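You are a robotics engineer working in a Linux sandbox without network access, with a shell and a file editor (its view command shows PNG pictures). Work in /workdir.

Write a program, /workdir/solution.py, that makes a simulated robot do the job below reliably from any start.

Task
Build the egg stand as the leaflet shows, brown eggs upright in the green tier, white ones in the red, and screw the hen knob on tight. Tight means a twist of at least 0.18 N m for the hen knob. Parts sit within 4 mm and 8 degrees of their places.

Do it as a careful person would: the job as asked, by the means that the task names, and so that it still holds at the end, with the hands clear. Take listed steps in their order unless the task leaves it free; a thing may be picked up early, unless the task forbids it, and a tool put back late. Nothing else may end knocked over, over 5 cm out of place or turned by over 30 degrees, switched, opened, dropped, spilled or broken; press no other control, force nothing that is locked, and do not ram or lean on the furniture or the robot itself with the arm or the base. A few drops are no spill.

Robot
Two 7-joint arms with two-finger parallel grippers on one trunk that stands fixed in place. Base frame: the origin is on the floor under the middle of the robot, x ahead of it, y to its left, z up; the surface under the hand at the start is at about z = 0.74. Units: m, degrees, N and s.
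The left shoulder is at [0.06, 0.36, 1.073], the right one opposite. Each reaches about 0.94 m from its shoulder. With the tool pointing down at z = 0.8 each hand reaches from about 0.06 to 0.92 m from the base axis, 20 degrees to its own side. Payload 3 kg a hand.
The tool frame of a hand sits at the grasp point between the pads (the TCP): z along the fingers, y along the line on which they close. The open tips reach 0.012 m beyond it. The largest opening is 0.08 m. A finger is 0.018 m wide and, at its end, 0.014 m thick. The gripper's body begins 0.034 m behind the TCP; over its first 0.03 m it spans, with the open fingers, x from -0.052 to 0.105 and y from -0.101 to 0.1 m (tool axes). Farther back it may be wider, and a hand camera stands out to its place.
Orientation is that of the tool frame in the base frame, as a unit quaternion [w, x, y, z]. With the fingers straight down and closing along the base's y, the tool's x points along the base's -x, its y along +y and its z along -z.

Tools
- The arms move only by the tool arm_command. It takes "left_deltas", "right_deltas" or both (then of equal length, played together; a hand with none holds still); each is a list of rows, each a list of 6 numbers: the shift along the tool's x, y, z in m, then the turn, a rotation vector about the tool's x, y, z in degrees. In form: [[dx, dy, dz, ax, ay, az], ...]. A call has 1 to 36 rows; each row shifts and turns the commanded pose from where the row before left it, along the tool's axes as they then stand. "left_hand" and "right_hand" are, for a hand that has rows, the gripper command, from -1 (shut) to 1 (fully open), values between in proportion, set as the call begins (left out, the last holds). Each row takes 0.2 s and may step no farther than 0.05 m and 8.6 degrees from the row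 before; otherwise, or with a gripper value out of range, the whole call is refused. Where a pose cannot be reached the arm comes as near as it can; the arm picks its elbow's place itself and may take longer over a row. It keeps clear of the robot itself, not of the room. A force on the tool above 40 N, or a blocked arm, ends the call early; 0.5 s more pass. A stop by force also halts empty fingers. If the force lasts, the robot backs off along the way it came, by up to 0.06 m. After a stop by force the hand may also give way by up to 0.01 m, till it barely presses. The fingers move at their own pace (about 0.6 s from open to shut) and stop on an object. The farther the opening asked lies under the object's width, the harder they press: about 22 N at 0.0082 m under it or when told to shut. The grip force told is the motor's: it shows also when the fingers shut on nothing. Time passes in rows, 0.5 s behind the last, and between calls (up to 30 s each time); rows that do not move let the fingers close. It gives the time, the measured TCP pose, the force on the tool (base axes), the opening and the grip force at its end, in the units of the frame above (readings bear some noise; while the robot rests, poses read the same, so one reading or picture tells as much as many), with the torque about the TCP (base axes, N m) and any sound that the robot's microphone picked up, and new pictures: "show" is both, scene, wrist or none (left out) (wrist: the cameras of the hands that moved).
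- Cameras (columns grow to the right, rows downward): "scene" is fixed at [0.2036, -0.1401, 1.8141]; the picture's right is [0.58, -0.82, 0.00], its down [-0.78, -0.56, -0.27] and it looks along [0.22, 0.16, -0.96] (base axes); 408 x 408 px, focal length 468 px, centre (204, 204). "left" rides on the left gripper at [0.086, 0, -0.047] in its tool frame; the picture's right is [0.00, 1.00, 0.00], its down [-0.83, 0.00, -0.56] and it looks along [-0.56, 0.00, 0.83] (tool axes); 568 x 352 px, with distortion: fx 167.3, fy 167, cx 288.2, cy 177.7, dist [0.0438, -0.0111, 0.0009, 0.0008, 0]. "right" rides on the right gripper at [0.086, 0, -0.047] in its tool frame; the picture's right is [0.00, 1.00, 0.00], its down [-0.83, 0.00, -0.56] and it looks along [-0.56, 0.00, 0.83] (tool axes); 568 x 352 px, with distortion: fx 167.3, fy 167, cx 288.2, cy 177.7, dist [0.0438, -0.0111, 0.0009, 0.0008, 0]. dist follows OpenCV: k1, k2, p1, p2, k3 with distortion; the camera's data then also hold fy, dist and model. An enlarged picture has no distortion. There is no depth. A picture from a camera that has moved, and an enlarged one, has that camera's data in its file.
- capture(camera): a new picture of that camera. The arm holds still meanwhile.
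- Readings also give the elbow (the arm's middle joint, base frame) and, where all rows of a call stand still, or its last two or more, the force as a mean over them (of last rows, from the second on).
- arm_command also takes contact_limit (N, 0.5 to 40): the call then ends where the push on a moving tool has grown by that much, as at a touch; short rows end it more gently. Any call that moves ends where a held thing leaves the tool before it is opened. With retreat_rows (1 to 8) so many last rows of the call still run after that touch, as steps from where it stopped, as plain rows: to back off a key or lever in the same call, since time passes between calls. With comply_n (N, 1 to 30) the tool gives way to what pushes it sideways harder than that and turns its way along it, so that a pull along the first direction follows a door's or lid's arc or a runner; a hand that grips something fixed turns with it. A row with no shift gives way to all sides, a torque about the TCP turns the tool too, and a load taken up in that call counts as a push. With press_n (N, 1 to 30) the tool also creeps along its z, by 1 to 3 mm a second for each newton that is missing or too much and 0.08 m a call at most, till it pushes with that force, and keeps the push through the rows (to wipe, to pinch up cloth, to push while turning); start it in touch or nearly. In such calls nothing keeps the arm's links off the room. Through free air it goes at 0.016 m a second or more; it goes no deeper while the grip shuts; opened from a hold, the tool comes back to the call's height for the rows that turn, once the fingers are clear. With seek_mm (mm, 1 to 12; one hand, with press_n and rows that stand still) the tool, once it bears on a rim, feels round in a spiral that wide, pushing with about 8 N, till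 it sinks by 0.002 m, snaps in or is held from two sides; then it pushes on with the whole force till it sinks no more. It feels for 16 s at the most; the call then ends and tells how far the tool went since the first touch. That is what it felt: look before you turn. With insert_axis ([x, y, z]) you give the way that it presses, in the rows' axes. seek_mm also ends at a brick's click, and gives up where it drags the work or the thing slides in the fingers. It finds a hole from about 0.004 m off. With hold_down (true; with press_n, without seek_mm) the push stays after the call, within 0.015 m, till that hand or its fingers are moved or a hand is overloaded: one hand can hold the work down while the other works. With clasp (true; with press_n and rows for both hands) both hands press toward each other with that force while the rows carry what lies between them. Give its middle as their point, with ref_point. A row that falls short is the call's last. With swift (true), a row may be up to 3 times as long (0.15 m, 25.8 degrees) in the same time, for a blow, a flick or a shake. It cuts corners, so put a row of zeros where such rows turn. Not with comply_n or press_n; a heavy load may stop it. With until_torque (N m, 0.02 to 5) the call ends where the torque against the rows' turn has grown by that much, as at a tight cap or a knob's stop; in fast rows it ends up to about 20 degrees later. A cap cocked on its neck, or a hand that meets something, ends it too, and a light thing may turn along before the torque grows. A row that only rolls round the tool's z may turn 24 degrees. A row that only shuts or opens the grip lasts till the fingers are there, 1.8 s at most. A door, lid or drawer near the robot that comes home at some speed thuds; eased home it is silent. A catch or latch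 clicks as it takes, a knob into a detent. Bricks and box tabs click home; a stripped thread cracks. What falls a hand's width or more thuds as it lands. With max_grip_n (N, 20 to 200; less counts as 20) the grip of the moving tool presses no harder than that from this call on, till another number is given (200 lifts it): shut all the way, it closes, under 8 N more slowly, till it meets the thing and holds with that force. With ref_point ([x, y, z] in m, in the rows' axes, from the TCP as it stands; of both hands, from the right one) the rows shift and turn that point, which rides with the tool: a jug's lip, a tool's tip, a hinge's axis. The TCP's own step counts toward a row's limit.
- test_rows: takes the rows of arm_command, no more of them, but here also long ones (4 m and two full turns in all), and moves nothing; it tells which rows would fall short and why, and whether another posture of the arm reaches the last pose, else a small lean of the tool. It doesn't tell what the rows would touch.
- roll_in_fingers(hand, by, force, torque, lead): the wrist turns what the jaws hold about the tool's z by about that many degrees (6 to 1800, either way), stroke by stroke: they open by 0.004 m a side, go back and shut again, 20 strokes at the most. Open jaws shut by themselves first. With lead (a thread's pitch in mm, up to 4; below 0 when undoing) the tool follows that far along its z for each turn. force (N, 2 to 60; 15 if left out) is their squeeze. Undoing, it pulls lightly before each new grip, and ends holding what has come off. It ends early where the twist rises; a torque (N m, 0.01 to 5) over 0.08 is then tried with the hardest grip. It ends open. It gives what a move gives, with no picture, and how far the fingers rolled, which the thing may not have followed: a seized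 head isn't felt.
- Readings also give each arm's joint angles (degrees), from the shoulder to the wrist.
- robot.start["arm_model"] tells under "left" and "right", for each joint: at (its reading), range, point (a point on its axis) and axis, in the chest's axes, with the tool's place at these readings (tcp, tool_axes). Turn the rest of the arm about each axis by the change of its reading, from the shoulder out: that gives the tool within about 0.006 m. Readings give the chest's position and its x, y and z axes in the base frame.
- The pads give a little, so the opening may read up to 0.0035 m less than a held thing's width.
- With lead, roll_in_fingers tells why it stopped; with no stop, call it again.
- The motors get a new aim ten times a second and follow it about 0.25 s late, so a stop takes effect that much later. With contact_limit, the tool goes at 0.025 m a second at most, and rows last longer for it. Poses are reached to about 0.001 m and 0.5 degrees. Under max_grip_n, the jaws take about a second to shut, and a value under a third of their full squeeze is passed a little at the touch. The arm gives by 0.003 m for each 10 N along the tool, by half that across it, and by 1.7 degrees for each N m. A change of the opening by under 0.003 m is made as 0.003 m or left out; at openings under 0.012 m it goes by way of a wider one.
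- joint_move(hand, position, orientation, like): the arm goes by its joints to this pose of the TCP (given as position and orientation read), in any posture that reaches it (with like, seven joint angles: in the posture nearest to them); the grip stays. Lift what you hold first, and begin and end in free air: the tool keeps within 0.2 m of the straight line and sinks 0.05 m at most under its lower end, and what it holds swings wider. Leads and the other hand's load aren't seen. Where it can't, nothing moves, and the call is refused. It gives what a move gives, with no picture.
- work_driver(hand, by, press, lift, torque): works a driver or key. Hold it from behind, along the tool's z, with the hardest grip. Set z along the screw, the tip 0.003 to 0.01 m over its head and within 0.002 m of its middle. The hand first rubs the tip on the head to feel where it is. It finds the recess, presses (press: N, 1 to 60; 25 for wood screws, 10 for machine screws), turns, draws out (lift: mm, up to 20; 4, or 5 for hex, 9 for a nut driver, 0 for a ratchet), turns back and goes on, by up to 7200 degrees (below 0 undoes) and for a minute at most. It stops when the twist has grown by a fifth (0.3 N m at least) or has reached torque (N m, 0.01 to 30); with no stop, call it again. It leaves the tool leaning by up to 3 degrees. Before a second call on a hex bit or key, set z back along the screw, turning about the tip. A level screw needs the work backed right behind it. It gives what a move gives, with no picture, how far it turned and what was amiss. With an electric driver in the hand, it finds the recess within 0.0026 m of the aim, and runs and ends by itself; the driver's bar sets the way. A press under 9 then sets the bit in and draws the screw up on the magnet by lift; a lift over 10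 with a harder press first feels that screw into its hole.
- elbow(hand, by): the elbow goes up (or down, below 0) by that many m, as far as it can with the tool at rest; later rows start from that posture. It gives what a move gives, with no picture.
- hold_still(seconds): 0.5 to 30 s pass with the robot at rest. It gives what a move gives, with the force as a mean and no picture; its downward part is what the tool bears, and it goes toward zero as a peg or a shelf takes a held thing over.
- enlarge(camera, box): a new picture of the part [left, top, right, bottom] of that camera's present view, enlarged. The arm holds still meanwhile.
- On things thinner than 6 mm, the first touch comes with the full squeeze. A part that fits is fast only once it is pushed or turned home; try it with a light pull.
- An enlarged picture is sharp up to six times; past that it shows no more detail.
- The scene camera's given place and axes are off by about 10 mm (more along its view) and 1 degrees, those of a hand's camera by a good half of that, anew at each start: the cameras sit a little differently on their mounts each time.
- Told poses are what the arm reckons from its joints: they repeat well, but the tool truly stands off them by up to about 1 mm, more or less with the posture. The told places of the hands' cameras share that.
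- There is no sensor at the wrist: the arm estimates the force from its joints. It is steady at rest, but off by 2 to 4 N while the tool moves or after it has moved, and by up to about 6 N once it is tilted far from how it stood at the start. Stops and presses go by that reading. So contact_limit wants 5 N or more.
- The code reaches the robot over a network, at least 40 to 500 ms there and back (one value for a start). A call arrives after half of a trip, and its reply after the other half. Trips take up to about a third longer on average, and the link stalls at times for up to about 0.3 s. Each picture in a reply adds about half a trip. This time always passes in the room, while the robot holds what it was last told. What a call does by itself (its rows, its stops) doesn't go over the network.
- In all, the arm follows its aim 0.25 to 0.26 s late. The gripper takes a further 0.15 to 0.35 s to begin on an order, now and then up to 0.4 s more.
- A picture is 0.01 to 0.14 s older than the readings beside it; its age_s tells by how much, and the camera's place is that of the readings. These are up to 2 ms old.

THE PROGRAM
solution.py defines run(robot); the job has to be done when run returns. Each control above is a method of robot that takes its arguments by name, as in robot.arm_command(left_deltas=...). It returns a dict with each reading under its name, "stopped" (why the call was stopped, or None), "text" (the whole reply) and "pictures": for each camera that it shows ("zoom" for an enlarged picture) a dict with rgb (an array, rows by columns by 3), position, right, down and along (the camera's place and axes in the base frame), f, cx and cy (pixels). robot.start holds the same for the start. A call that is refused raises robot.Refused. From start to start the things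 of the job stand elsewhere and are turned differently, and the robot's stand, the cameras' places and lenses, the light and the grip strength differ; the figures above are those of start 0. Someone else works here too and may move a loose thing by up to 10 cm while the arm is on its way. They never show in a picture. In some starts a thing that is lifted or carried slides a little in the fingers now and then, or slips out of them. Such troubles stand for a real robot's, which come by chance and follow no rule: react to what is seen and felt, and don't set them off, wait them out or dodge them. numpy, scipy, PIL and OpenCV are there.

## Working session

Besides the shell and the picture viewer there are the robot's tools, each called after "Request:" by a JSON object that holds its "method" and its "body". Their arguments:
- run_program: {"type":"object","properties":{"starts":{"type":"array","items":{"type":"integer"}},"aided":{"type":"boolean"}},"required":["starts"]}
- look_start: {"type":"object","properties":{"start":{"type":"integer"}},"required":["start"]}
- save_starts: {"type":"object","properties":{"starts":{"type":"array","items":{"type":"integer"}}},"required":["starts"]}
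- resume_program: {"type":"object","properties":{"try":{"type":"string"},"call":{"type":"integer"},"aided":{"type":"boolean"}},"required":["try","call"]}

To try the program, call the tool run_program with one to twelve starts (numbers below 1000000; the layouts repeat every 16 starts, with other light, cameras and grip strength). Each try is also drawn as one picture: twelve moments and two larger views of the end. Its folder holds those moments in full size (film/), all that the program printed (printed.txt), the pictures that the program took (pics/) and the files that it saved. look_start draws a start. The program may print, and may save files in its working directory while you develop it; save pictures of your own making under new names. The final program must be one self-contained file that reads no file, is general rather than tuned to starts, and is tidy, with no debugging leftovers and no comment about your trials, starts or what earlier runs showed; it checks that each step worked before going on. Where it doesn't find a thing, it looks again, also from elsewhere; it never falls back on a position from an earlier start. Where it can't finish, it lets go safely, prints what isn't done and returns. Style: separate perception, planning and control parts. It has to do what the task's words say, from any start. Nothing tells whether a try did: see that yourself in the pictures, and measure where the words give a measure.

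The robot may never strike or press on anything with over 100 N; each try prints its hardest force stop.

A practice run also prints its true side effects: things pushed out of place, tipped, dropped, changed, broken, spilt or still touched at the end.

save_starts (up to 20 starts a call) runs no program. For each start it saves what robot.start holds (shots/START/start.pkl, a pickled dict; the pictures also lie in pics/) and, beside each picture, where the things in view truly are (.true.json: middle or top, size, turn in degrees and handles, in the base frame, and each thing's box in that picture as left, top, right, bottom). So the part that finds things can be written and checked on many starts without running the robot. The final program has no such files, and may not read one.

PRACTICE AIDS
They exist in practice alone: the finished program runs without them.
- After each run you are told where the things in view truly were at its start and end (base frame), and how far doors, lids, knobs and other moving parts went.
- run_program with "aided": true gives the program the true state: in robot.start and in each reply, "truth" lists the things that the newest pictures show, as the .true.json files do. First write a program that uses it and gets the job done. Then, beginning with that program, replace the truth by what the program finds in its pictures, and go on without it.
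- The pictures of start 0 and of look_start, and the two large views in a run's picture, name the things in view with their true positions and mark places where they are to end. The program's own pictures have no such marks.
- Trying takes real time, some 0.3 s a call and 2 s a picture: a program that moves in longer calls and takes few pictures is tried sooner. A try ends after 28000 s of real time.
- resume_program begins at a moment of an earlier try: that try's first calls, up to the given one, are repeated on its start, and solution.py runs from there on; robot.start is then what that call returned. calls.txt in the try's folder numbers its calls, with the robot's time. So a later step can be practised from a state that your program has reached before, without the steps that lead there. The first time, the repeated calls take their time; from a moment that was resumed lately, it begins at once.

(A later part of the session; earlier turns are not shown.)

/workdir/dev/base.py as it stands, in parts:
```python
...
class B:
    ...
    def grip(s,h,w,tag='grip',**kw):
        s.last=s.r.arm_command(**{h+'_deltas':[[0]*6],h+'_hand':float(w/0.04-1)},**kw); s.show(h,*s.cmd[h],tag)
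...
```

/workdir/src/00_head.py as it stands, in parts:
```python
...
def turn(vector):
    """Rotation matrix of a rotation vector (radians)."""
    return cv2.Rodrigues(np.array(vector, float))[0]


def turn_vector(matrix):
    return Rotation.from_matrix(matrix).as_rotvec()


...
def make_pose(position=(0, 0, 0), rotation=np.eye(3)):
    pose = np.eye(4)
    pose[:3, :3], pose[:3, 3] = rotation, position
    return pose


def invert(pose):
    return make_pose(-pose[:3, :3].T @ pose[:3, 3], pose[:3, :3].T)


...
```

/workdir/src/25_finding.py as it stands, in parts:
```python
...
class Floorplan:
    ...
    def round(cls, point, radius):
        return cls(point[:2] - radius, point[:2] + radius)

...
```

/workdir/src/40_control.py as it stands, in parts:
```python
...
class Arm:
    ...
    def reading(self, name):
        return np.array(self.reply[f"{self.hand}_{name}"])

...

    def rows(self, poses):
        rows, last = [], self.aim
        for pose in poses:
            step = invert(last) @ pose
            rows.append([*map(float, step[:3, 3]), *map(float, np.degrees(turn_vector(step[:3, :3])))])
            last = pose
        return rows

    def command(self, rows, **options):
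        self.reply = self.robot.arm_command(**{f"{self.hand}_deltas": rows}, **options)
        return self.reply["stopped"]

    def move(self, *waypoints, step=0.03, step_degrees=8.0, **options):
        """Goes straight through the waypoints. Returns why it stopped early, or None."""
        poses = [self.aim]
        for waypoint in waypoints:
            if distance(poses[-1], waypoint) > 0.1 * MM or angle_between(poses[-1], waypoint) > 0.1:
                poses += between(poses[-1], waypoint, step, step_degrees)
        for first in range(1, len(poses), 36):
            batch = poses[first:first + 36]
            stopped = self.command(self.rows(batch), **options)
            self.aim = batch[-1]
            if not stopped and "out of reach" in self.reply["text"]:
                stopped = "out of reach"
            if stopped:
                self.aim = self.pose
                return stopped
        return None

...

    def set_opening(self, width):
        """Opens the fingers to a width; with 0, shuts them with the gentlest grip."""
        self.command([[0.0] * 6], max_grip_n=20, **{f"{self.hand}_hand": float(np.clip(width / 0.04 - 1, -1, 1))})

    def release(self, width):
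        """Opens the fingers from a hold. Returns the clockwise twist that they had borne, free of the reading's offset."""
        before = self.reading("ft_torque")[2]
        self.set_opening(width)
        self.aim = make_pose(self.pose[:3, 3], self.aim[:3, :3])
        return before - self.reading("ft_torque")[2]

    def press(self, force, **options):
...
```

```bash
cd /workdir; cat dev/tq2.py; grep -n "TIGHTEN" runs/018_start50/log.txt runs/018_start33/log.txt runs/016*/log.txt | head -20
```

```text
import sys; sys.path.insert(0,'/workdir/dev')
from replay import *
import numpy as np
from scipy.spatial.transform import Rotation as R
np.set_printoptions(precision=1,suppress=True,linewidth=170)
d=rundir(sys.argv[1]); a,b=int(sys.argv[2]),int(sys.argv[3]); hand='right'; C=None
for n,(name,kw,r) in enumerate(records(d)):
    if 'left_deltas' in kw: hand='left'
    if 'right_deltas' in kw: hand='right'
    if a<=n<=b and isinstance(r,dict) and f'{hand}_position' in r:
        w,x,y,z=r[f'{hand}_orientation']; M=np.eye(4); M[:3,:3]=R.from_quat([x,y,z,w]).as_matrix(); M[:3,3]=r[hand+'_position']
        rows=np.array(kw.get(f'{hand}_deltas',[[0]*6]))
        if C is None or r['stopped']: C=M
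        else:
            for row in rows:
                T=np.eye(4); T[:3,3]=row[:3]; T[:3,:3]=R.from_rotvec(np.radians(row[3:])).as_matrix(); C=C@T
        extra=[l for l in r['text'].splitlines() if not l.startswith(('left_','right_','chest','clock')) and 'allow a turn' not in l]
        print(n,f"roll{rows[:,5].sum():.0f} g{kw.get(hand+'_hand','')!s:.4}",'meas-cmd',(M[:3,3]-C[:3,3])*1000,np.degrees(R.from_matrix(M[:3,:3]@C[:3,:3].T).as_rotvec()),'F',np.array(r[hand+'_wrist_force']),np.array(r[hand+'_joint angles']).round().astype(int),str(extra)[:110] if extra else '')
    if n>b: break
runs/018_start50/log.txt:232:[439 827] === TIGHTEN
runs/018_start33/log.txt:358:[1591 3672] === TIGHTEN
runs/018_start33/log.txt:380:[1626 3718] === TIGHTEN
runs/018_start33/log.txt:422:[1685 3834] === TIGHTEN
runs/018_start33/log.txt:465:[1747 3951] === TIGHTEN
runs/018_start33/log.txt:489:[1779 4000] === TIGHTEN
```

```bash
cd /workdir; grep -A200 "TIGHTEN" runs/018_start50/log.txt | cut -c1-170 | head -90
```

```text
[439 827] === TIGHTEN
[441 829] stand True  s0.82 ERR[ 1.6 -1.3  0.1] tt0 dyaw0.8 | tier t0.3 tw0.9 | tier t0.1 tw1.2
[442 831]       arm_ r right_hand=0.5 [560.6 189.4 985.6] w59.7 F[0.1 0.4 2.2] Tz0.15 
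[444 836]       arm_ r contact_limit=8 [561.2 189.1 926.4] w59.7 F[0.6 1.1 1.8] Tz0.17 
[445 839]       arm_ r right_hand=-1 [560.7 188.9 925.9] w25.4 F[-1.7 -0.3  2.3] Tz0.11 
[446 841]       hold r seconds=1 [560.8 188.9 925.9] w25.4 F[-1.7 -0.4  2.3] Tz0.13 
[447 845]       arm_ r until_torque=0.25 [559.7 190.7 925.7] w25.4 F[-4.2  5.2 -0.4] Tz0.11 
[448 847]       arm_ r right_hand=0.5 [559.3 191.2 925.5] w60.4 F[-0.4  0.7 -0.1] Tz0.19 
[450 853]       arm_ r right_hand=-1 [561.6 188.8 927.3] w24.8 F[-1.   0.   1.9] Tz0.05 
[451 854]       hold r seconds=1 [561.6 188.8 927.3] w24.8 F[-1.  0.  2.] Tz0.05 
[452 859]       arm_ r until_torque=0.25 [559.4 191.7 926.8] w25.1 F[-0.9  5.1  1.5] Tz-0.06 
[453 861]       arm_ r right_hand=0.5 [559.1 192.7 926.8] w60.1 F[ 1.6 -0.7  0.6] Tz-0.01 
[455 866]       arm_ r right_hand=-1 [562.4 189.4 928.6] w24.8 F[4.5 2.  1. ] Tz0.12 
[456 868]       hold r seconds=1 [562.3 189.4 928.6] w24.8 F[4.2 1.8 1. ] Tz0.14 
[457 872]       arm_ r until_torque=0.25 [559.8 191.9 928.2] w24.8 F[-2.4  5.2  1.8] Tz0.02 
[458 874]       arm_ r right_hand=0.5 [559.4 193.  927.9] w59.7 F[ 0.3 -0.5  1.9] Tz0.03 
[460 880]       arm_ r right_hand=-1 [562.2 189.4 929.2] w25.1 F[4.1 3.1 0.2] Tz-0.04 
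[461 882]       hold r seconds=1 [562.2 189.4 929.2] w24.8 F[3.7 2.5 0.2] Tz-0.04 
[462 888]       arm_ r until_torque=0.25 [559.9 191.6 928.9] w24.8 F[-1.2  4.4  0.5] Tz0.01 
[463 890]       arm_ r right_hand=0.5 [560.  191.3 928.7] w60.1 F[ 0.7 -0.4 -0.1] Tz0.00 
[465 895]       arm_ r right_hand=-1 [562.1 189.5 930.3] w25.1 F[3.6 5.2 1.8] Tz0.14 
[466 897]       hold r seconds=1 [562.1 189.5 930.3] w25.1 F[3.6 5.5 1.6] Tz0.04 
[467 902]       arm_ r until_torque=0.25 [560.2 191.3 929.9] w25.1 F[-1.2  4.5  1. ] Tz0.12 
[468 903]       arm_ r right_hand=0.5 [560.4 191.5 929.7] w60.1 F[-0.7  0.6  0.9] Tz0.08 
[470 909]       arm_ r right_hand=-1 [562.4 189.7 931. ] w24.8 F[2.9 2.3 1. ] Tz0.03 
[471 910]       hold r seconds=1 [562.3 189.6 931. ] w24.8 F[3.  2.4 1. ] Tz0.02 
[472 915]       arm_ r until_torque=0.25 [560.3 191.1 930.5] w24.8 F[-0.8  5.5  2.9] Tz0.07 
[473 917]       arm_ r right_hand=0.5 [560.6 190.8 930.4] w59.7 F[ 0.1 -0.7  2.3] Tz0.08 
[475 922]       arm_ r right_hand=-1 [562.5 189.  932. ] w24.8 F[3.7 3.3 1.5] Tz0.08 
[476 924]       hold r seconds=1 [562.4 189.  932. ] w24.8 F[3.6 3.1 1.6] Tz0.09 
[477 928]       arm_ r until_torque=0.25 [560.  191.5 931.5] w24.8 F[-1.5  4.7  0.9] Tz-0.11 
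[478 930]       arm_ r right_hand=0.5 [560.  191.6 931.5] w59.7 F[-1.  -1.   0.5] Tz-0.09 
[480 935]       arm_ r right_hand=-1 [562.3 189.4 932.7] w25.4 F[3.4 2.  0.3] Tz0.04 
[481 937]       hold r seconds=1 [562.3 189.4 932.7] w25.4 F[3.2 1.8 0.3] Tz0.03 
[482 941]       arm_ r until_torque=0.25 [560.5 191.  932.2] w25.4 F[-0.8  4.4  0.7] Tz0.08 
[483 943]       arm_ r right_hand=0.5 [560.5 191.3 932.2] w60.4 F[ 0.3 -0.8  1.1] Tz0.06 
[485 948]       arm_ r right_hand=-1 [562.2 189.2 933.7] w24.8 F[3.5 1.  2.1] Tz0.08 
[486 950]       hold r seconds=1 [562.1 189.1 933.7] w24.8 F[3.3 0.8 2. ] Tz0.09 
[487 954]       arm_ r until_torque=0.25 [560.3 191.3 933.5] w24.8 F[0.  4.5 0.9] Tz0.20 
[488 956]       arm_ r right_hand=0.5 [560.4 191.4 933.6] w59.7 F[ 1.  -0.7  1.2] Tz0.16 
[490 961]       arm_ r right_hand=-1 [562.1 189.2 934.5] w23.8 F[3.4 1.7 1.6] Tz-0.03 
[491 963]       hold r seconds=1 [562.  189.2 934.5] w23.8 F[3.1 1.5 1.6] Tz-0.03 
[492 970]       arm_ r until_torque=0.25 [560.7 190.3 934.2] w23.8 F[-0.1  4.4  1.1] Tz0.02 
[493 971]       arm_ r right_hand=0.5 [560.8 190.8 934.2] w59.7 F[-0.7 -0.6  1.1] Tz0.01 
[495 977]       arm_ r right_hand=-1 [561.9 189.2 935.6] w22.8 F[3.5 2.1 0.4] Tz0.06 
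[496 978]       hold r seconds=1 [561.9 189.1 935.6] w22.8 F[3.1 1.5 0.4] Tz0.06 
[497 983]       arm_ r until_torque=0.25 [560.9 190.7 935.2] w22.8 F[-2.5  4.7  1.4] Tz0.17 
[498 985]       arm_ r right_hand=0.5 [560.9 190.7 935.2] w59.7 F[-0.6  0.9  1.3] Tz0.05 
[500 990]       arm_ r right_hand=-1 [562.  189.2 935.7] w22.1 F[ 4.   1.8 -0.4] Tz-0.03 
[501 992]       hold r seconds=1 [561.9 189.1 935.7] w22.1 F[ 3.8  1.7 -0.4] Tz-0.04 
[502 994]       arm_ r until_torque=0.25 [562.  191.1 942.2] w15.2 F[1.7 2.9 1.4] Tz0.41 STOP  the torque grew by the amount asked; the commanded pose is now the me
[503 996]       hold r seconds=1 [562.  191.1 942.3] w14.9 F[1.4 2.2 1.9] Tz0.47 
[504 997]       arm_ r right_hand=0.5 [562.4 190.1 941.8] w60.1 F[ 0.1  0.2 -0.3] Tz0.03 
[506 1000]       arm_ r right_hand=1 [ 562.6  190.4 1001.7] w79.9 F[0.3 0.7 0.5] Tz-0.10 
[512 1007] stand True  s0.54 ERR[-0.4 -1.2  0.1] tt0 dyaw2.8 | tier t0.3 tw0.9 | tier t0.4 tw-1.5
[512 1007] seated? white egg True off[ 0.1  0.5 -0.8] egg:w [523 152 873] t1.3 s0.86 ERR[ 0.1 -0.4 -0.5] tt2
[512 1007] seated? white egg True off[ 0.4  0.6 -0.5] egg:w [600 151 873] t1.2 s0.82 ERR[-0.2 -0.2 -0.2] tt0
[512 1007] seated? hen knob True off[ 0.4  1.  -0.8] hen:w [562 190 920] t0.8 s0.66 ERR[ 0.5 -0.1 -0.2] tt0
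[512 1007] tight True
[512 1007] === RECOVER
```

```bash
cd /workdir; python dev/tq2.py 018_start50 442 476 | cut -c1-150; python dev/tq2.py 020_start55 521 548 | cut -c1-150
```

```text
442 roll0 g0.5 meas-cmd [0. 0. 0.] [0. 0. 0.] F [0.1 0.4 2.2] [ 47  40   1  72   0  68 -86] 
443 roll0 g meas-cmd [-0.1  0.2 -0.3] [0. 0. 0.] F [ 0.1 -0.3  3.9] [ 47  41   1  72   0  66 -86] 
444 roll0 g meas-cmd [-0.8  0.2  0.8] [0. 0. 0.] F [0.6 1.1 1.8] [ 47  44   1  75  -1  61 -86] 
445 roll0 g-1.0 meas-cmd [-1.3  0.   0.3] [-0.1  0.2  0. ] F [-1.7 -0.3  2.3] [ 47  44   1  75  -1  61 -86] 
446 roll0 g meas-cmd [-1.2  0.   0.3] [-0.1  0.2  0. ] F [-1.7 -0.4  2.3] [ 47  44   1  75  -1  61 -86] 
447 roll180 g meas-cmd [-2.3  1.8  0.7] [-0.   0.5  0.2] F [-4.2  5.2 -0.4] [ 67  48 -29  74  24  64  82] 
448 roll0 g0.5 meas-cmd [-2.7  2.3  0.5] [-0.1  0.4  0.2] F [-0.4  0.7 -0.1] [ 67  48 -29  74  24  64  82] 
449 roll-180 g meas-cmd [-0.4 -0.2  1.6] [ 0.   0.4 -0.1] F [-0.6 -0.8  1.9] [ 47  44   1  74  -1  62 -86] 
450 roll0 g-1.0 meas-cmd [-0.4 -0.1  1.7] [ 0.   0.4 -0.2] F [-1.   0.   1.9] [ 47  44   1  74  -1  62 -86] 
451 roll0 g meas-cmd [-0.4 -0.1  1.7] [ 0.   0.4 -0.2] F [-1.  0.  2.] [ 47  44   1  74  -1  62 -86] 
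452 roll180 g meas-cmd [-2.6  2.8  1.8] [-0.   0.3 -0.1] F [-0.9  5.1  1.5] [ 66  47 -27  74  22  64  83] 
453 roll0 g0.5 meas-cmd [-2.9  3.8  1.8] [ 0.   0.4 -0.5] F [ 1.6 -0.7  0.6] [ 66  48 -27  73  22  64  84] 
454 roll-180 g meas-cmd [-0.7 -0.2  2.4] [-0.1  0.1  0.3] F [ 0.7 -0.4  0.6] [ 44  44   4  75  -3  62 -85] 
455 roll0 g-1.0 meas-cmd [0.4 0.5 3. ] [-0.2  0.1  0.1] F [4.5 2.  1. ] [ 45  44   4  74  -4  62 -85] 
456 roll0 g meas-cmd [0.3 0.5 3. ] [-0.1  0.   0.1] F [4.2 1.8 1. ] [ 45  44   4  74  -4  62 -85] 
457 roll180 g meas-cmd [-2.2  3.   3.2] [ 0.1  0.3 -0.3] F [-2.4  5.2  1.8] [ 66  47 -26  74  21  64  84] 
458 roll0 g0.5 meas-cmd [-2.6  4.1  2.9] [ 0.   0.4 -0.6] F [ 0.3 -0.5  1.9] [ 66  47 -26  73  21  64  84] 
459 roll-180 g meas-cmd [-1.4  0.5  3.7] [-0.2  0.1  0.3] F [-0.4  1.   0.4] [ 44  44   5  74  -4  62 -85] 
460 roll0 g-1.0 meas-cmd [0.2 0.5 3.6] [-0.2 -0.1 -0.1] F [4.1 3.1 0.2] [ 44  44   5  74  -4  62 -84] 
461 roll0 g meas-cmd [0.2 0.5 3.6] [-0.2 -0.1 -0.1] F [3.7 2.5 0.2] [ 44  44   5  74  -4  62 -84] 
462 roll180 g meas-cmd [-2.1  2.7  3.9] [-0.   0.3  0. ] F [-1.2  4.4  0.5] [ 65  47 -25  74  20  64  84] 
463 roll0 g0.5 meas-cmd [-2.   2.4  3.7] [-0.2  0.2 -0.1] F [ 0.7 -0.4 -0.1] [ 65  47 -25  74  20  64  84] 
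464 roll-180 g meas-cmd [ 0.1 -0.5  4.4] [-0.1  0.3  0. ] F [0.6 0.4 1.6] [ 43  44   6  74  -5  62 -84] 
465 roll0 g-1.0 meas-cmd [0.1 0.6 4.7] [-0.1  0.2 -0.1] F [3.6 5.2 1.8] [ 43  44   6  74  -5  62 -84] 
466 roll0 g meas-cmd [0.1 0.6 4.7] [ 0.   0.1 -0.1] F [3.6 5.5 1.6] [ 43  44   6  74  -5  62 -84] 
467 roll180 g meas-cmd [-1.8  2.4  4.9] [ 0.   0.4 -0.1] F [-1.2  4.5  1. ] [ 64  46 -24  74  20  64  84] 
468 roll0 g0.5 meas-cmd [-1.6  2.6  4.7] [-0.1  0.3 -0.5] F [-0.7  0.6  0.9] [ 64  47 -24  73  20  64  85] 
469 roll-180 g meas-cmd [-0.2  0.   4.8] [-0.1  0.2  0. ] F [ 0.4 -0.2  1.2] [ 42  44   7  74  -6  62 -84] 
470 roll0 g-1.0 meas-cmd [0.4 0.8 5.4] [ 0.   0.  -0.1] F [2.9 2.3 1. ] [ 43  44   7  74  -6  62 -84] 
471 roll0 g meas-cmd [0.3 0.7 5.4] [ 0.   0.  -0.1] F [3.  2.4 1. ] [ 43  44   7  74  -6  62 -84] 
472 roll180 g meas-cmd [-1.7  2.2  5.5] [ 0.   0.4 -0.1] F [-0.8  5.5  2.9] [ 64  46 -24  74  19  64  84] 
473 roll0 g0.5 meas-cmd [-1.4  1.9  5.4] [ 0.   0.4 -0.3] F [ 0.1 -0.7  2.3] [ 64  46 -24  74  19  64  85] 
474 roll-180 g meas-cmd [-0.  -0.3  6.4] [-0.4  0.   0.3] F [0.6 1.3 2.1] [ 42  44   8  74  -6  62 -84] 
475 roll0 g-1.0 meas-cmd [0.5 0.1 6.4] [-0.3 -0.  -0. ] F [3.7 3.3 1.5] [ 42  44   8  74  -6  62 -84] 
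476 roll0 g meas-cmd [0.4 0.1 6.4] [-0.3 -0.1 -0. ] F [3.6 3.1 1.6] [ 42  44   8  74  -6  62 -84] 
521 roll0 g0.5 meas-cmd [0. 0. 0.] [0. 0. 0.] F [-1.6 -1.1 -1.1] [ 15  13   2 114   0  53  -1] 
522 roll0 g meas-cmd [-1.  -0.8 -0.3] [0. 0. 0.] F [-1.6  0.1  0.5] [ 15  14   2 115   0  51  -1] 
523 roll0 g meas-cmd [-0.2 -0.5  0.4] [0. 0. 0.] F [-1.4  0.1  0.4] [ 15  18   2 116   0  45  -1] 
524 roll0 g-1.0 meas-cmd [-0.2 -0.3  0.5] [0. 0. 0.] F [-1.3  0.4  0.2] [ 15  18   2 116   0  45  -1] 
525 roll180 g meas-cmd [ 0.7 -0.5  0.5] [ 0.3 -0.1 -0.2] F [ 0.4 -3.1  0.3] [  -8   20   26  116  -12   46 -174] 
526 roll0 g0.5 meas-cmd [ 0.2 -0.5  1.4] [ 0.3 -0.1  0.2] F [-2.4 -1.3 -0.2] [  -8   20   26  116  -12   46 -173] 
527 roll-180 g meas-cmd [-0.4  0.2  1.6] [0.2 0.3 0.5] F [-1.1 -0.6 -1.4] [ 16  18   1 116   0  46  -1] 
528 roll0 g-1.0 meas-cmd [-0.4 -0.2  1.4] [ 0.3  0.4 -0. ] F [-0.7 -1.1 -1.7] [ 16  18   1 116   0  46  -1] 
529 roll180 g meas-cmd [0. 0. 0.] [0. 0. 0.] F [-0.6 -0.7 -0.6] [   0   20   18  116   -8   46 -114] ['stopped in row 13 (left hand): the torque grew 
530 roll10 g meas-cmd [ 0.1 -0.2  0. ] [ 0. -0.  0.] F [-2.3 -0.4 -0.2] [  -2   20   20  116   -9   46 -123] 
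531 roll0 g0.5 meas-cmd [ 0.1 -0.2  0. ] [ 0. -0.  0.] F [-2.5 -0.4 -0.4] [  -2   20   20  116   -9   46 -123] 
532 roll0 g-1.0 meas-cmd [ 0.1 -0.2  0. ] [ 0. -0.  0.] F [-2.3 -0.5 -0.3] [  -2   20   20  116   -9   46 -123] 
533 roll52 g meas-cmd [ 0.3 -0.8  0.1] [-0.1 -0.3 -0.3] F [ 0.4 -3.4 -1.4] [  -9   21   28  116  -13   46 -173] 
534 roll0 g0.5 meas-cmd [ 0.3 -0.8  0.1] [-0.  -0.3 -0.5] F [-1.1  0.5 -1.4] [ -10   21   28  116  -13   46 -173] 
535 roll-180 g meas-cmd [-0.   0.7 -0.1] [-0.1 -0.2  0.1] F [-1.9 -1.1 -1.5] [ 14  18   3 117  -1  45  -1] 
536 roll0 g-1.0 meas-cmd [-0.5 -0.7 -0.1] [-0.1 -0.1 -0.3] F [-2.5 -3.2 -1.1] [ 14  18   3 117  -1  45  -1] 
537 roll180 g meas-cmd [ 0.9 -1.   0.1] [-0.  -0.2 -0.3] F [ 3.5 -2.7 -0.4] [ -11   21   29  116  -14   46 -172] 
538 roll0 g0.5 meas-cmd [ 1.3 -1.3 -0. ] [-0.  -0.2 -0.7] F [-1.  -0.4  0.4] [ -11   21   29  116  -14   46 -173] 
539 roll-180 g meas-cmd [-0.2 -0.6  1.2] [-0.1 -0.1 -0.2] F [-2.3 -1.  -1.8] [ 13  18   4 117  -2  45   0] 
540 roll0 g-1.0 meas-cmd [-0.1 -1.   0.7] [-0.2  0.  -0.3] F [-3.8 -3.4 -1.4] [ 13  18   4 117  -2  45  -1] 
541 roll180 g meas-cmd [ 1.  -1.3  1. ] [-0.1 -0.2 -0.4] F [ 2.3 -4.3 -0.8] [ -12   21   30  116  -14   46 -172] 
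542 roll0 g0.5 meas-cmd [-0.1 -1.1  1.2] [-0.2 -0.3 -0.3] F [-1.2 -1.2 -1.2] [ -12   21   30  117  -14   46 -172] 
543 roll-180 g meas-cmd [0.2 0.4 1.4] [-0.1 -0.2 -0. ] F [-2.7  0.3 -1.1] [ 12  18   5 117  -2  45   0] 
544 roll0 g-1.0 meas-cmd [-0.7 -1.9  1.6] [-0.2 -0.3 -0.3] F [-3.6 -3.9 -0.7] [ 12  18   5 117  -2  45   0] 
545 roll180 g meas-cmd [-1.2 -1.4  1.3] [-0.1  0.  -0.3] F [-4.6 -4.5 -0.1] [ -13   22   31  116  -15   46 -172] 
546 roll0 g0.5 meas-cmd [-1.2 -1.5  1.3] [-0.1  0.  -0.3] F [-2.6 -0.6  0. ] [ -13   22   31  116  -15   46 -172] 
547 roll-180 g meas-cmd [-0.3  0.6  2.2] [-0.1 -0.2  0.1] F [-1.5  0.  -0.2] [ 12  19   5 116  -2  45   0] 
548 roll0 g-1.0 meas-cmd [-0.7 -1.8  2. ] [-0.4 -0.1 -0.3] F [-2.3 -5.4  0.5] [ 12  19   6 116  -2  45   0] 
```

```bash
cd /workdir; for s in 55 56 61; do echo "## $s"; grep -A400 "TIGHTEN" runs/020_start$s/log.txt | grep -E "STOP|released|stand|tight|TROUBLE" | head -42 | cut -c1-135 | sed 's/  the torque.*//; s/arm_ . until_torque=0.25//' | awk '/released/{printf "%s ",$NF; next}{print}'; done
```

```text
## 55
[520 1236] stand True  s0.85 ERR[-0.2 -0.2  1. ] tt0 dyaw-0.5 | tier t0.3 tw0.6 | tier t0.4 tw0.7
0.13 [529 1266]        [631.6 185.2 928.2] w24.8 F[-0.6 -0.7 -0.6] Tz-0.05 STOP
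0.00 0.07 0.05 0.01 0.00 0.03 0.04 0.06 0.06 -0.01 [569 1400]        [629.2 186.2 918.3] w25.1 F[-0.6 -2.7  0. ] Tz-0.17 STOP
0.05 0.04 [577 1422]        [627.  188.9 918.3] w25.4 F[-4.6 -0.1 -0.5] Tz-0.25 STOP
0.23 [581 1430]        [626.3 190.3 918.1] w25.4 F[-4.5  2.  -2. ] Tz-0.30 STOP
0.42 [591 1447] stand False  s0.33 ERR[1.8 2.8 1. ] tt0 dyaw27.5 | tier t0.3 tw0.6 | tier t0.4 tw0.7
[599 1462] stand True  s0.71 ERR[ 0.6 -0.7  1. ] tt0 dyaw-0.7 | tier t0.3 tw0.6 | tier t1.1 tw0.9
[609 1481] tight True
0.00 [645 1599] stand True  s0.64 ERR[ 0.8 -0.4  1. ] tt0 dyaw-0.7 | tier t0.3 tw0.6 | tier t1.1 tw0.9
[647 1605]       arm_ l contact_limit=5 [575.  182.7 876.6] w40.9 F[-1.5 -1.3 -1.4] Tz-0.19 STOP touch
0.00 [657 1620] stand True  s0.78 ERR[ 0.1 -0.6  1. ] tt0 dyaw-0.7 | tier t0.6 tw0.3 | tier t0.5 tw0.4
[674 1676]       arm_ l contact_limit=5 [686.5 435.2 776.3] w40.3 F[-2.2 -2.4 -1.9] Tz-0.22 STOP touch
0.00 [698 1742]       arm_ l contact_limit=5 [638.4 468.1 774.9] w40.9 F[-3.3 -0.6 -0.8] Tz-0.04 STOP touch
0.00 [720 1786] stand True  s0.66 ERR[0.3 1.3 1. ] tt0 dyaw-0.7 | tier t0.3 tw0.2 | tier t0.3 tw1.0
0.00 [734 1813] stand True  s0.74 ERR[ 0.3 -1.1  1. ] tt0 dyaw-0.7 | tier t0.3 tw0.2 | tier t0.6 tw0.4
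## 56
[477 905] stand True  s0.85 ERR[-1.   1.3  2.2] tt0 dyaw2.0 | tier t0.4 tw-3.2 | tier t0.4 tw-0.2
[482 916]        [559.4 291.8 931.4] w24.8 F[ 0.2 -0.2  0.4] Tz0.18 STOP
0.00 0.13 0.03 0.04 -0.01 -0.06 -0.01 0.07 0.04 0.08 -0.07 0.07 [530 1049]        [560.1 293.9 926.8] w29.2 F[ 2.4  4.3 -3.4] Tz-0.01 STOP
0.10 [534 1058]        [562.9 295.4 928.6] w0.0 F[ 4.2  4.4 -0.5] Tz0.05 STOP  the held thing left the tool; the com
0.04 [537 1065] !!! TROUBLE the hen is not between the fingers
[545 1074] stand False  s0.45 ERR[-2.  15.3  2.2] tt0 dyaw44.0 | tier t0.4 tw-3.2 | tier t0.4 tw-0.2
[549 1079] stand False  s0.39 ERR[-2.  15.3  2.2] tt0 dyaw44.0 | tier t0.4 tw-3.2 | tier t0.4 tw-0.2
[553 1083] stand False  s0.39 ERR[-2.  15.3  2.2] tt0 dyaw44.0 | tier t0.4 tw-3.2 | tier t0.4 tw-0.2
[553 1083] !!! TROUBLE the stand is not where it was
[557 1088] stand True  s0.46 ERR[-1.7 15.3  2.2] tt0 dyaw44.0 | tier t0.4 tw-3.2 | tier t0.4 tw-0.2
[685 1476] !!! TROUBLE no white egg is found that a hand can take
[689 1512] stand False  s0.44 ERR[-1.7 15.3  2.2] tt0 dyaw44.0 | tier t0.4 tw-3.2 | tier t0.4 tw-0.2
[693 1516] stand False  s0.36 ERR[-1.7 15.3  2.2] tt0 dyaw44.0 | tier t0.4 tw-3.2 | tier t0.4 tw-0.2
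[697 1520] stand False  s0.43 ERR[-1.7 15.3  2.2] tt0 dyaw44.0 | tier t0.4 tw-3.2 | tier t0.4 tw-0.2
[697 1520] !!! TROUBLE the stand is not where it was
[701 1525] stand False  s0.42 ERR[-1.7 15.3  2.2] tt0 dyaw44.0 | tier t0.4 tw-3.2 | tier t0.4 tw-0.2
[705 1529] stand False  s0.36 ERR[-1.7 15.3  2.2] tt0 dyaw44.0 | tier t0.4 tw-3.2 | tier t0.4 tw-0.2
[709 1533] stand True  s0.48 ERR[-1.6 14.9  2.2] tt0 dyaw44.0 | tier t0.4 tw-3.2 | tier t0.4 tw-0.2
[850 1962] !!! TROUBLE no white egg is found that a hand can take
[856 1975] stand True  s0.46 ERR[-1.7 15.6  2.2] tt0 dyaw44.0 | tier t0.4 tw-3.2 | tier t0.4 tw-0.2
[1009 2388] !!! TROUBLE no brown egg is found that a hand can take
[1013 2428] stand False  s0.41 ERR[-1.7 15.6  2.2] tt0 dyaw44.0 | tier t0.4 tw-3.2 | tier t0.4 tw-0.2
[1017 2432] stand False  s0.32 ERR[-1.7 15.6  2.2] tt0 dyaw44.0 | tier t0.4 tw-3.2 | tier t0.4 tw-0.2
[1021 2436] stand True  s0.49 ERR[-1.3 16.8  2.2] tt0 dyaw44.0 | tier t0.4 tw-3.2 | tier t0.4 tw-0.2
[1160 2835] !!! TROUBLE no brown egg is found that a hand can take
[1164 2875] stand False  s0.42 ERR[-1.3 16.8  2.2] tt0 dyaw44.0 | tier t0.4 tw-3.2 | tier t0.4 tw-0.2
[1168 2879] stand False  s0.34 ERR[-1.3 16.8  2.2] tt0 dyaw44.0 | tier t0.4 tw-3.2 | tier t0.4 tw-0.2
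[1172 2883] stand False  s0.43 ERR[-1.3 16.8  2.2] tt0 dyaw44.0 | tier t0.4 tw-3.2 | tier t0.4 tw-0.2
## 61
[613 1174] stand True  s0.84 ERR[0.  0.6 0.7] tt0 dyaw1.0 | tier t0.3 tw-0.3 | tier t0.6 tw0.9
-0.04 -0.05 0.18 -0.01 0.06 0.00 0.13 0.03 0.02 0.05 0.08 [662 1305]        [657.7 237.8 923.1] w25.2 F[ 0.7 -0.5  0.9] Tz-0.13 STOP
0.40 [672 1317] stand False  s0.42 ERR[-2.   7.6  0.7] tt0 dyaw17.0 | tier t0.3 tw-0.3 | tier t0.6 tw0.9
[676 1322] stand False  s0.42 ERR[-2.   7.6  0.7] tt0 dyaw17.0 | tier t0.3 tw-0.3 | tier t0.6 tw0.9
[680 1326] stand False  s0.44 ERR[-2.   7.6  0.7] tt0 dyaw17.0 | tier t0.3 tw-0.3 | tier t0.6 tw0.9
[680 1326] !!! TROUBLE the stand is not where it was
[684 1332] stand False  s0.44 ERR[-2.   7.6  0.7] tt0 dyaw17.0 | tier t0.3 tw-0.3 | tier t0.6 tw0.9
[688 1338] stand False  s0.39 ERR[-2.   7.6  0.7] tt0 dyaw17.0 | tier t0.3 tw-0.3 | tier t0.6 tw0.9
[692 1343] stand True  s0.46 ERR[-2.1  7.1  0.7] tt0 dyaw17.0 | tier t0.3 tw-0.3 | tier t0.6 tw0.9
[700 1355] !!! TROUBLE no brown egg is found that a hand can take
[706 1394] stand True  s0.46 ERR[-1.7  7.2  0.7] tt0 dyaw17.0 | tier t0.3 tw-0.3 | tier t0.6 tw0.9
[718 1411] !!! TROUBLE no brown egg is found that a hand can take
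[724 1450] stand True  s0.50 ERR[-1.9  6.6  0.7] tt0 dyaw17.0 | tier t0.3 tw-0.3 | tier t0.6 tw0.9
[730 1460] !!! TROUBLE no brown egg is found that a hand can take
[736 1499] stand True  s0.48 ERR[-1.6  5.9  0.7] tt0 dyaw17.0 | tier t0.3 tw-0.3 | tier t0.6 tw0.9
[742 1508] !!! TROUBLE no brown egg is found that a hand can take
[749 1548] stand True  s0.50 ERR[-2.   5.9  0.7] tt0 dyaw17.0 | tier t0.3 tw-0.3 | tier t0.6 tw0.9
[755 1557] !!! TROUBLE no brown egg is found that a hand can take
[761 1596] stand True  s0.49 ERR[-1.8  6.1  0.7] tt0 dyaw17.0 | tier t0.3 tw-0.3 | tier t0.6 tw0.9
[767 1605] !!! TROUBLE no brown egg is found that a hand can take
```

```bash
cd /workdir; python - <<'EOF'
import re
def sub(f,a,b):
    s=open(f).read(); assert s.count(a)==1,(f,a,s.count(a)); open(f,'w').write(s.replace(a,b))
f='src/40_control.py'
sub(f,'''    def rows(self, poses):
        rows, last = [], self.aim
        for pose in poses:
            step = invert(last) @ pose
            rows.append([*map(float, step[:3, 3]), *map(float, np.degrees(turn_vector(step[:3, :3])))])
            last = pose
        return rows
''','''    def row_to(self, pose):
        """Moves the aim to a pose. Returns that step as a row, in whole tenths of a millimetre as the robot takes it."""
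        step = invert(self.aim) @ pose
        shift, swing = step[:3, 3].round(4), np.degrees(turn_vector(step[:3, :3])).round(2)
        self.aim = self.aim @ make_pose(shift, turn(np.radians(swing)))
        return [*shift.tolist(), *swing.tolist()]
''')
sub(f,'''            batch = poses[first:first + 36]
            stopped = self.command(self.rows(batch), **options)
            self.aim = batch[-1]
''','''            stopped = self.command([self.row_to(pose) for pose in poses[first:first + 36]], **options)
''')
sub(f,'''    def set_opening(self, width):
        """Opens the fingers to a width; with 0, shuts them with the gentlest grip."""
        self.command([[0.0] * 6], max_grip_n=20, **{f"{self.hand}_hand": float(np.clip(width / 0.04 - 1, -1, 1))})

    def release(self, width):
        """Opens the fingers from a hold. Returns the clockwise twist that they had borne, free of the reading's offset."""
        before = self.reading("ft_torque")[2]
        self.set_opening(width)
        self.aim = make_pose(self.pose[:3, 3], self.aim[:3, :3])
        return before - self.reading("ft_torque")[2]
''','''    def set_opening(self, width):
        """Opens the fingers to a width; with 0, shuts them with the gentlest grip.

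        Returns by how much that changed the force and the torque on the hand, which is free of the readings' offsets.
        """
        force, torque = self.reading("wrist_force"), self.reading("ft_torque")
        self.command([[0.0] * 6], max_grip_n=20, **{f"{self.hand}_hand": float(np.clip(width / 0.04 - 1, -1, 1))})
        return self.reading("wrist_force") - force, self.reading("ft_torque") - torque
''')
EOF
grep -n "release\|\.rows(" src/*.py dev/*.py | head; python dev/tq2.py 020_start55 505 513 | cut -c1-200;  python dev/tq2.py 020_start61 598 606 | cut -c1-200; grep -n "press_n" runs/020*/log.txt | cut -c1-170
```

```text
src/50_job.py:182:        arm.release(opening)
src/50_job.py:294:            if arm.release(plan.opening) > TIGHT and resists:
dev/base.py:30:        rows=s.rows(h,p,R,step)
dev/debug.py:75:_wrap(Arm, "release", None, lambda s, r, w: log(f"released twist {r:.2f}"))
506 roll0 g meas-cmd [0. 0. 0.] [0. 0. 0.] F [-1.8 -2.1 -1.1] [ 11  17   6 116  -3  48  -1] 
507 roll0 g meas-cmd [0. 0. 0.] [0. 0. 0.] F [-1.7 -1.5  0.5] [ 11  18   6 116  -3  46   0] ["stopped in row 6 (left hand): the force on the tool changed by as much as was asked; the commanded pose no
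508 roll0 g meas-cmd [ 0.   0.  -0.1] [-0.  -0.1 -0. ] F [-4.  -0.9  6.2] [ 11  18   6 116  -3  46   0] 
509 roll180 g meas-cmd [ 0.7 -0.1 -0.3] [-0.3 -0.3  0.2] F [-0.5 -0.8  2.4] [ -14   22   33  116  -16   46 -172] 
510 roll0 g0.05 meas-cmd [ 0.7 -0.2 -0.3] [-0.3 -0.3  0.1] F [-2.4 -0.7 -0.8] [ -14   22   33  116  -16   46 -172] 
511 roll0 g meas-cmd [-0.   0.1 -1.5] [-0.1  0.   0.2] F [-2.6 -1.2 -0.7] [ -16   16   35  114  -12   54 -175] 
512 roll0 g1.0 meas-cmd [-0.1  0.1 -1.8] [-0.1  0.1  0.1] F [-2.7 -1.2 -0.7] [ -16   16   35  114  -12   54 -175] 
513 roll0 g meas-cmd [ 0.1  0.4 -1.7] [-0.1  0.   0.2] F [-2.  -0.9 -1.1] [ -16   14   36  112  -10   57 -176] 
599 roll1 g meas-cmd [0. 0. 0.] [0. 0. 0.] F [0.6 0.6 1.4] [ -4  20  16 112  -8  49   2] 
600 roll0 g meas-cmd [0. 0. 0.] [0. 0. 0.] F [-2.1  0.5  3.1] [ -3  21  16 112  -8  48   2] ["stopped in row 6 (left hand): the force on the tool changed by as much as was asked; the commanded pose no
601 roll0 g meas-cmd [0.1 0.  0. ] [0. 0. 0.] F [-2.8  0.5  5.1] [ -3  21  16 112  -8  48   2] 
602 roll180 g meas-cmd [-0.1  0.3 -0.2] [-0.2 -0.3  0.1] F [-4.1  0.8  3.9] [ -29   28   43  112  -25   50 -167] 
603 roll0 g0.05 meas-cmd [-0.2  0.3 -0.2] [-0.2 -0.3  0.1] F [0.6 0.3 0. ] [ -29   27   43  112  -25   50 -167] 
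604 roll0 g meas-cmd [-0.1 -0.4 -1. ] [-0.2 -0.3  0.1] F [ 0.1  1.5 -0.2] [ -31   22   47  110  -20   56 -170] 
605 roll0 g1.0 meas-cmd [ 0.  -0.4 -1.4] [-0.2 -0.3  0.1] F [0.  1.4 0.1] [ -31   22   46  110  -20   56 -170] 
606 roll0 g meas-cmd [ 0.   0.1 -1.1] [-0.3 -0.2  0.1] F [ 0.2 -0.2  0.5] [ -32   20   48  108  -17   60 -172] 
runs/020_start55/log.txt:288:[508 1209]       arm_ l press_n=6 [630.8 184.7 930.7] w25.1 F[-4.  -0.9  6.2] Tz-0.14 
runs/020_start56/log.txt:261:[461 882]       arm_ l press_n=6 [559.1 291.3 932.7] w25.6 F[-3.   0.8  5.3] Tz0.04 
runs/020_start61/log.txt:325:[601 1155]       arm_ l press_n=6 [660.2 239.8 930.5] w24.9 F[-2.8  0.5  5.1] Tz0.08 
```

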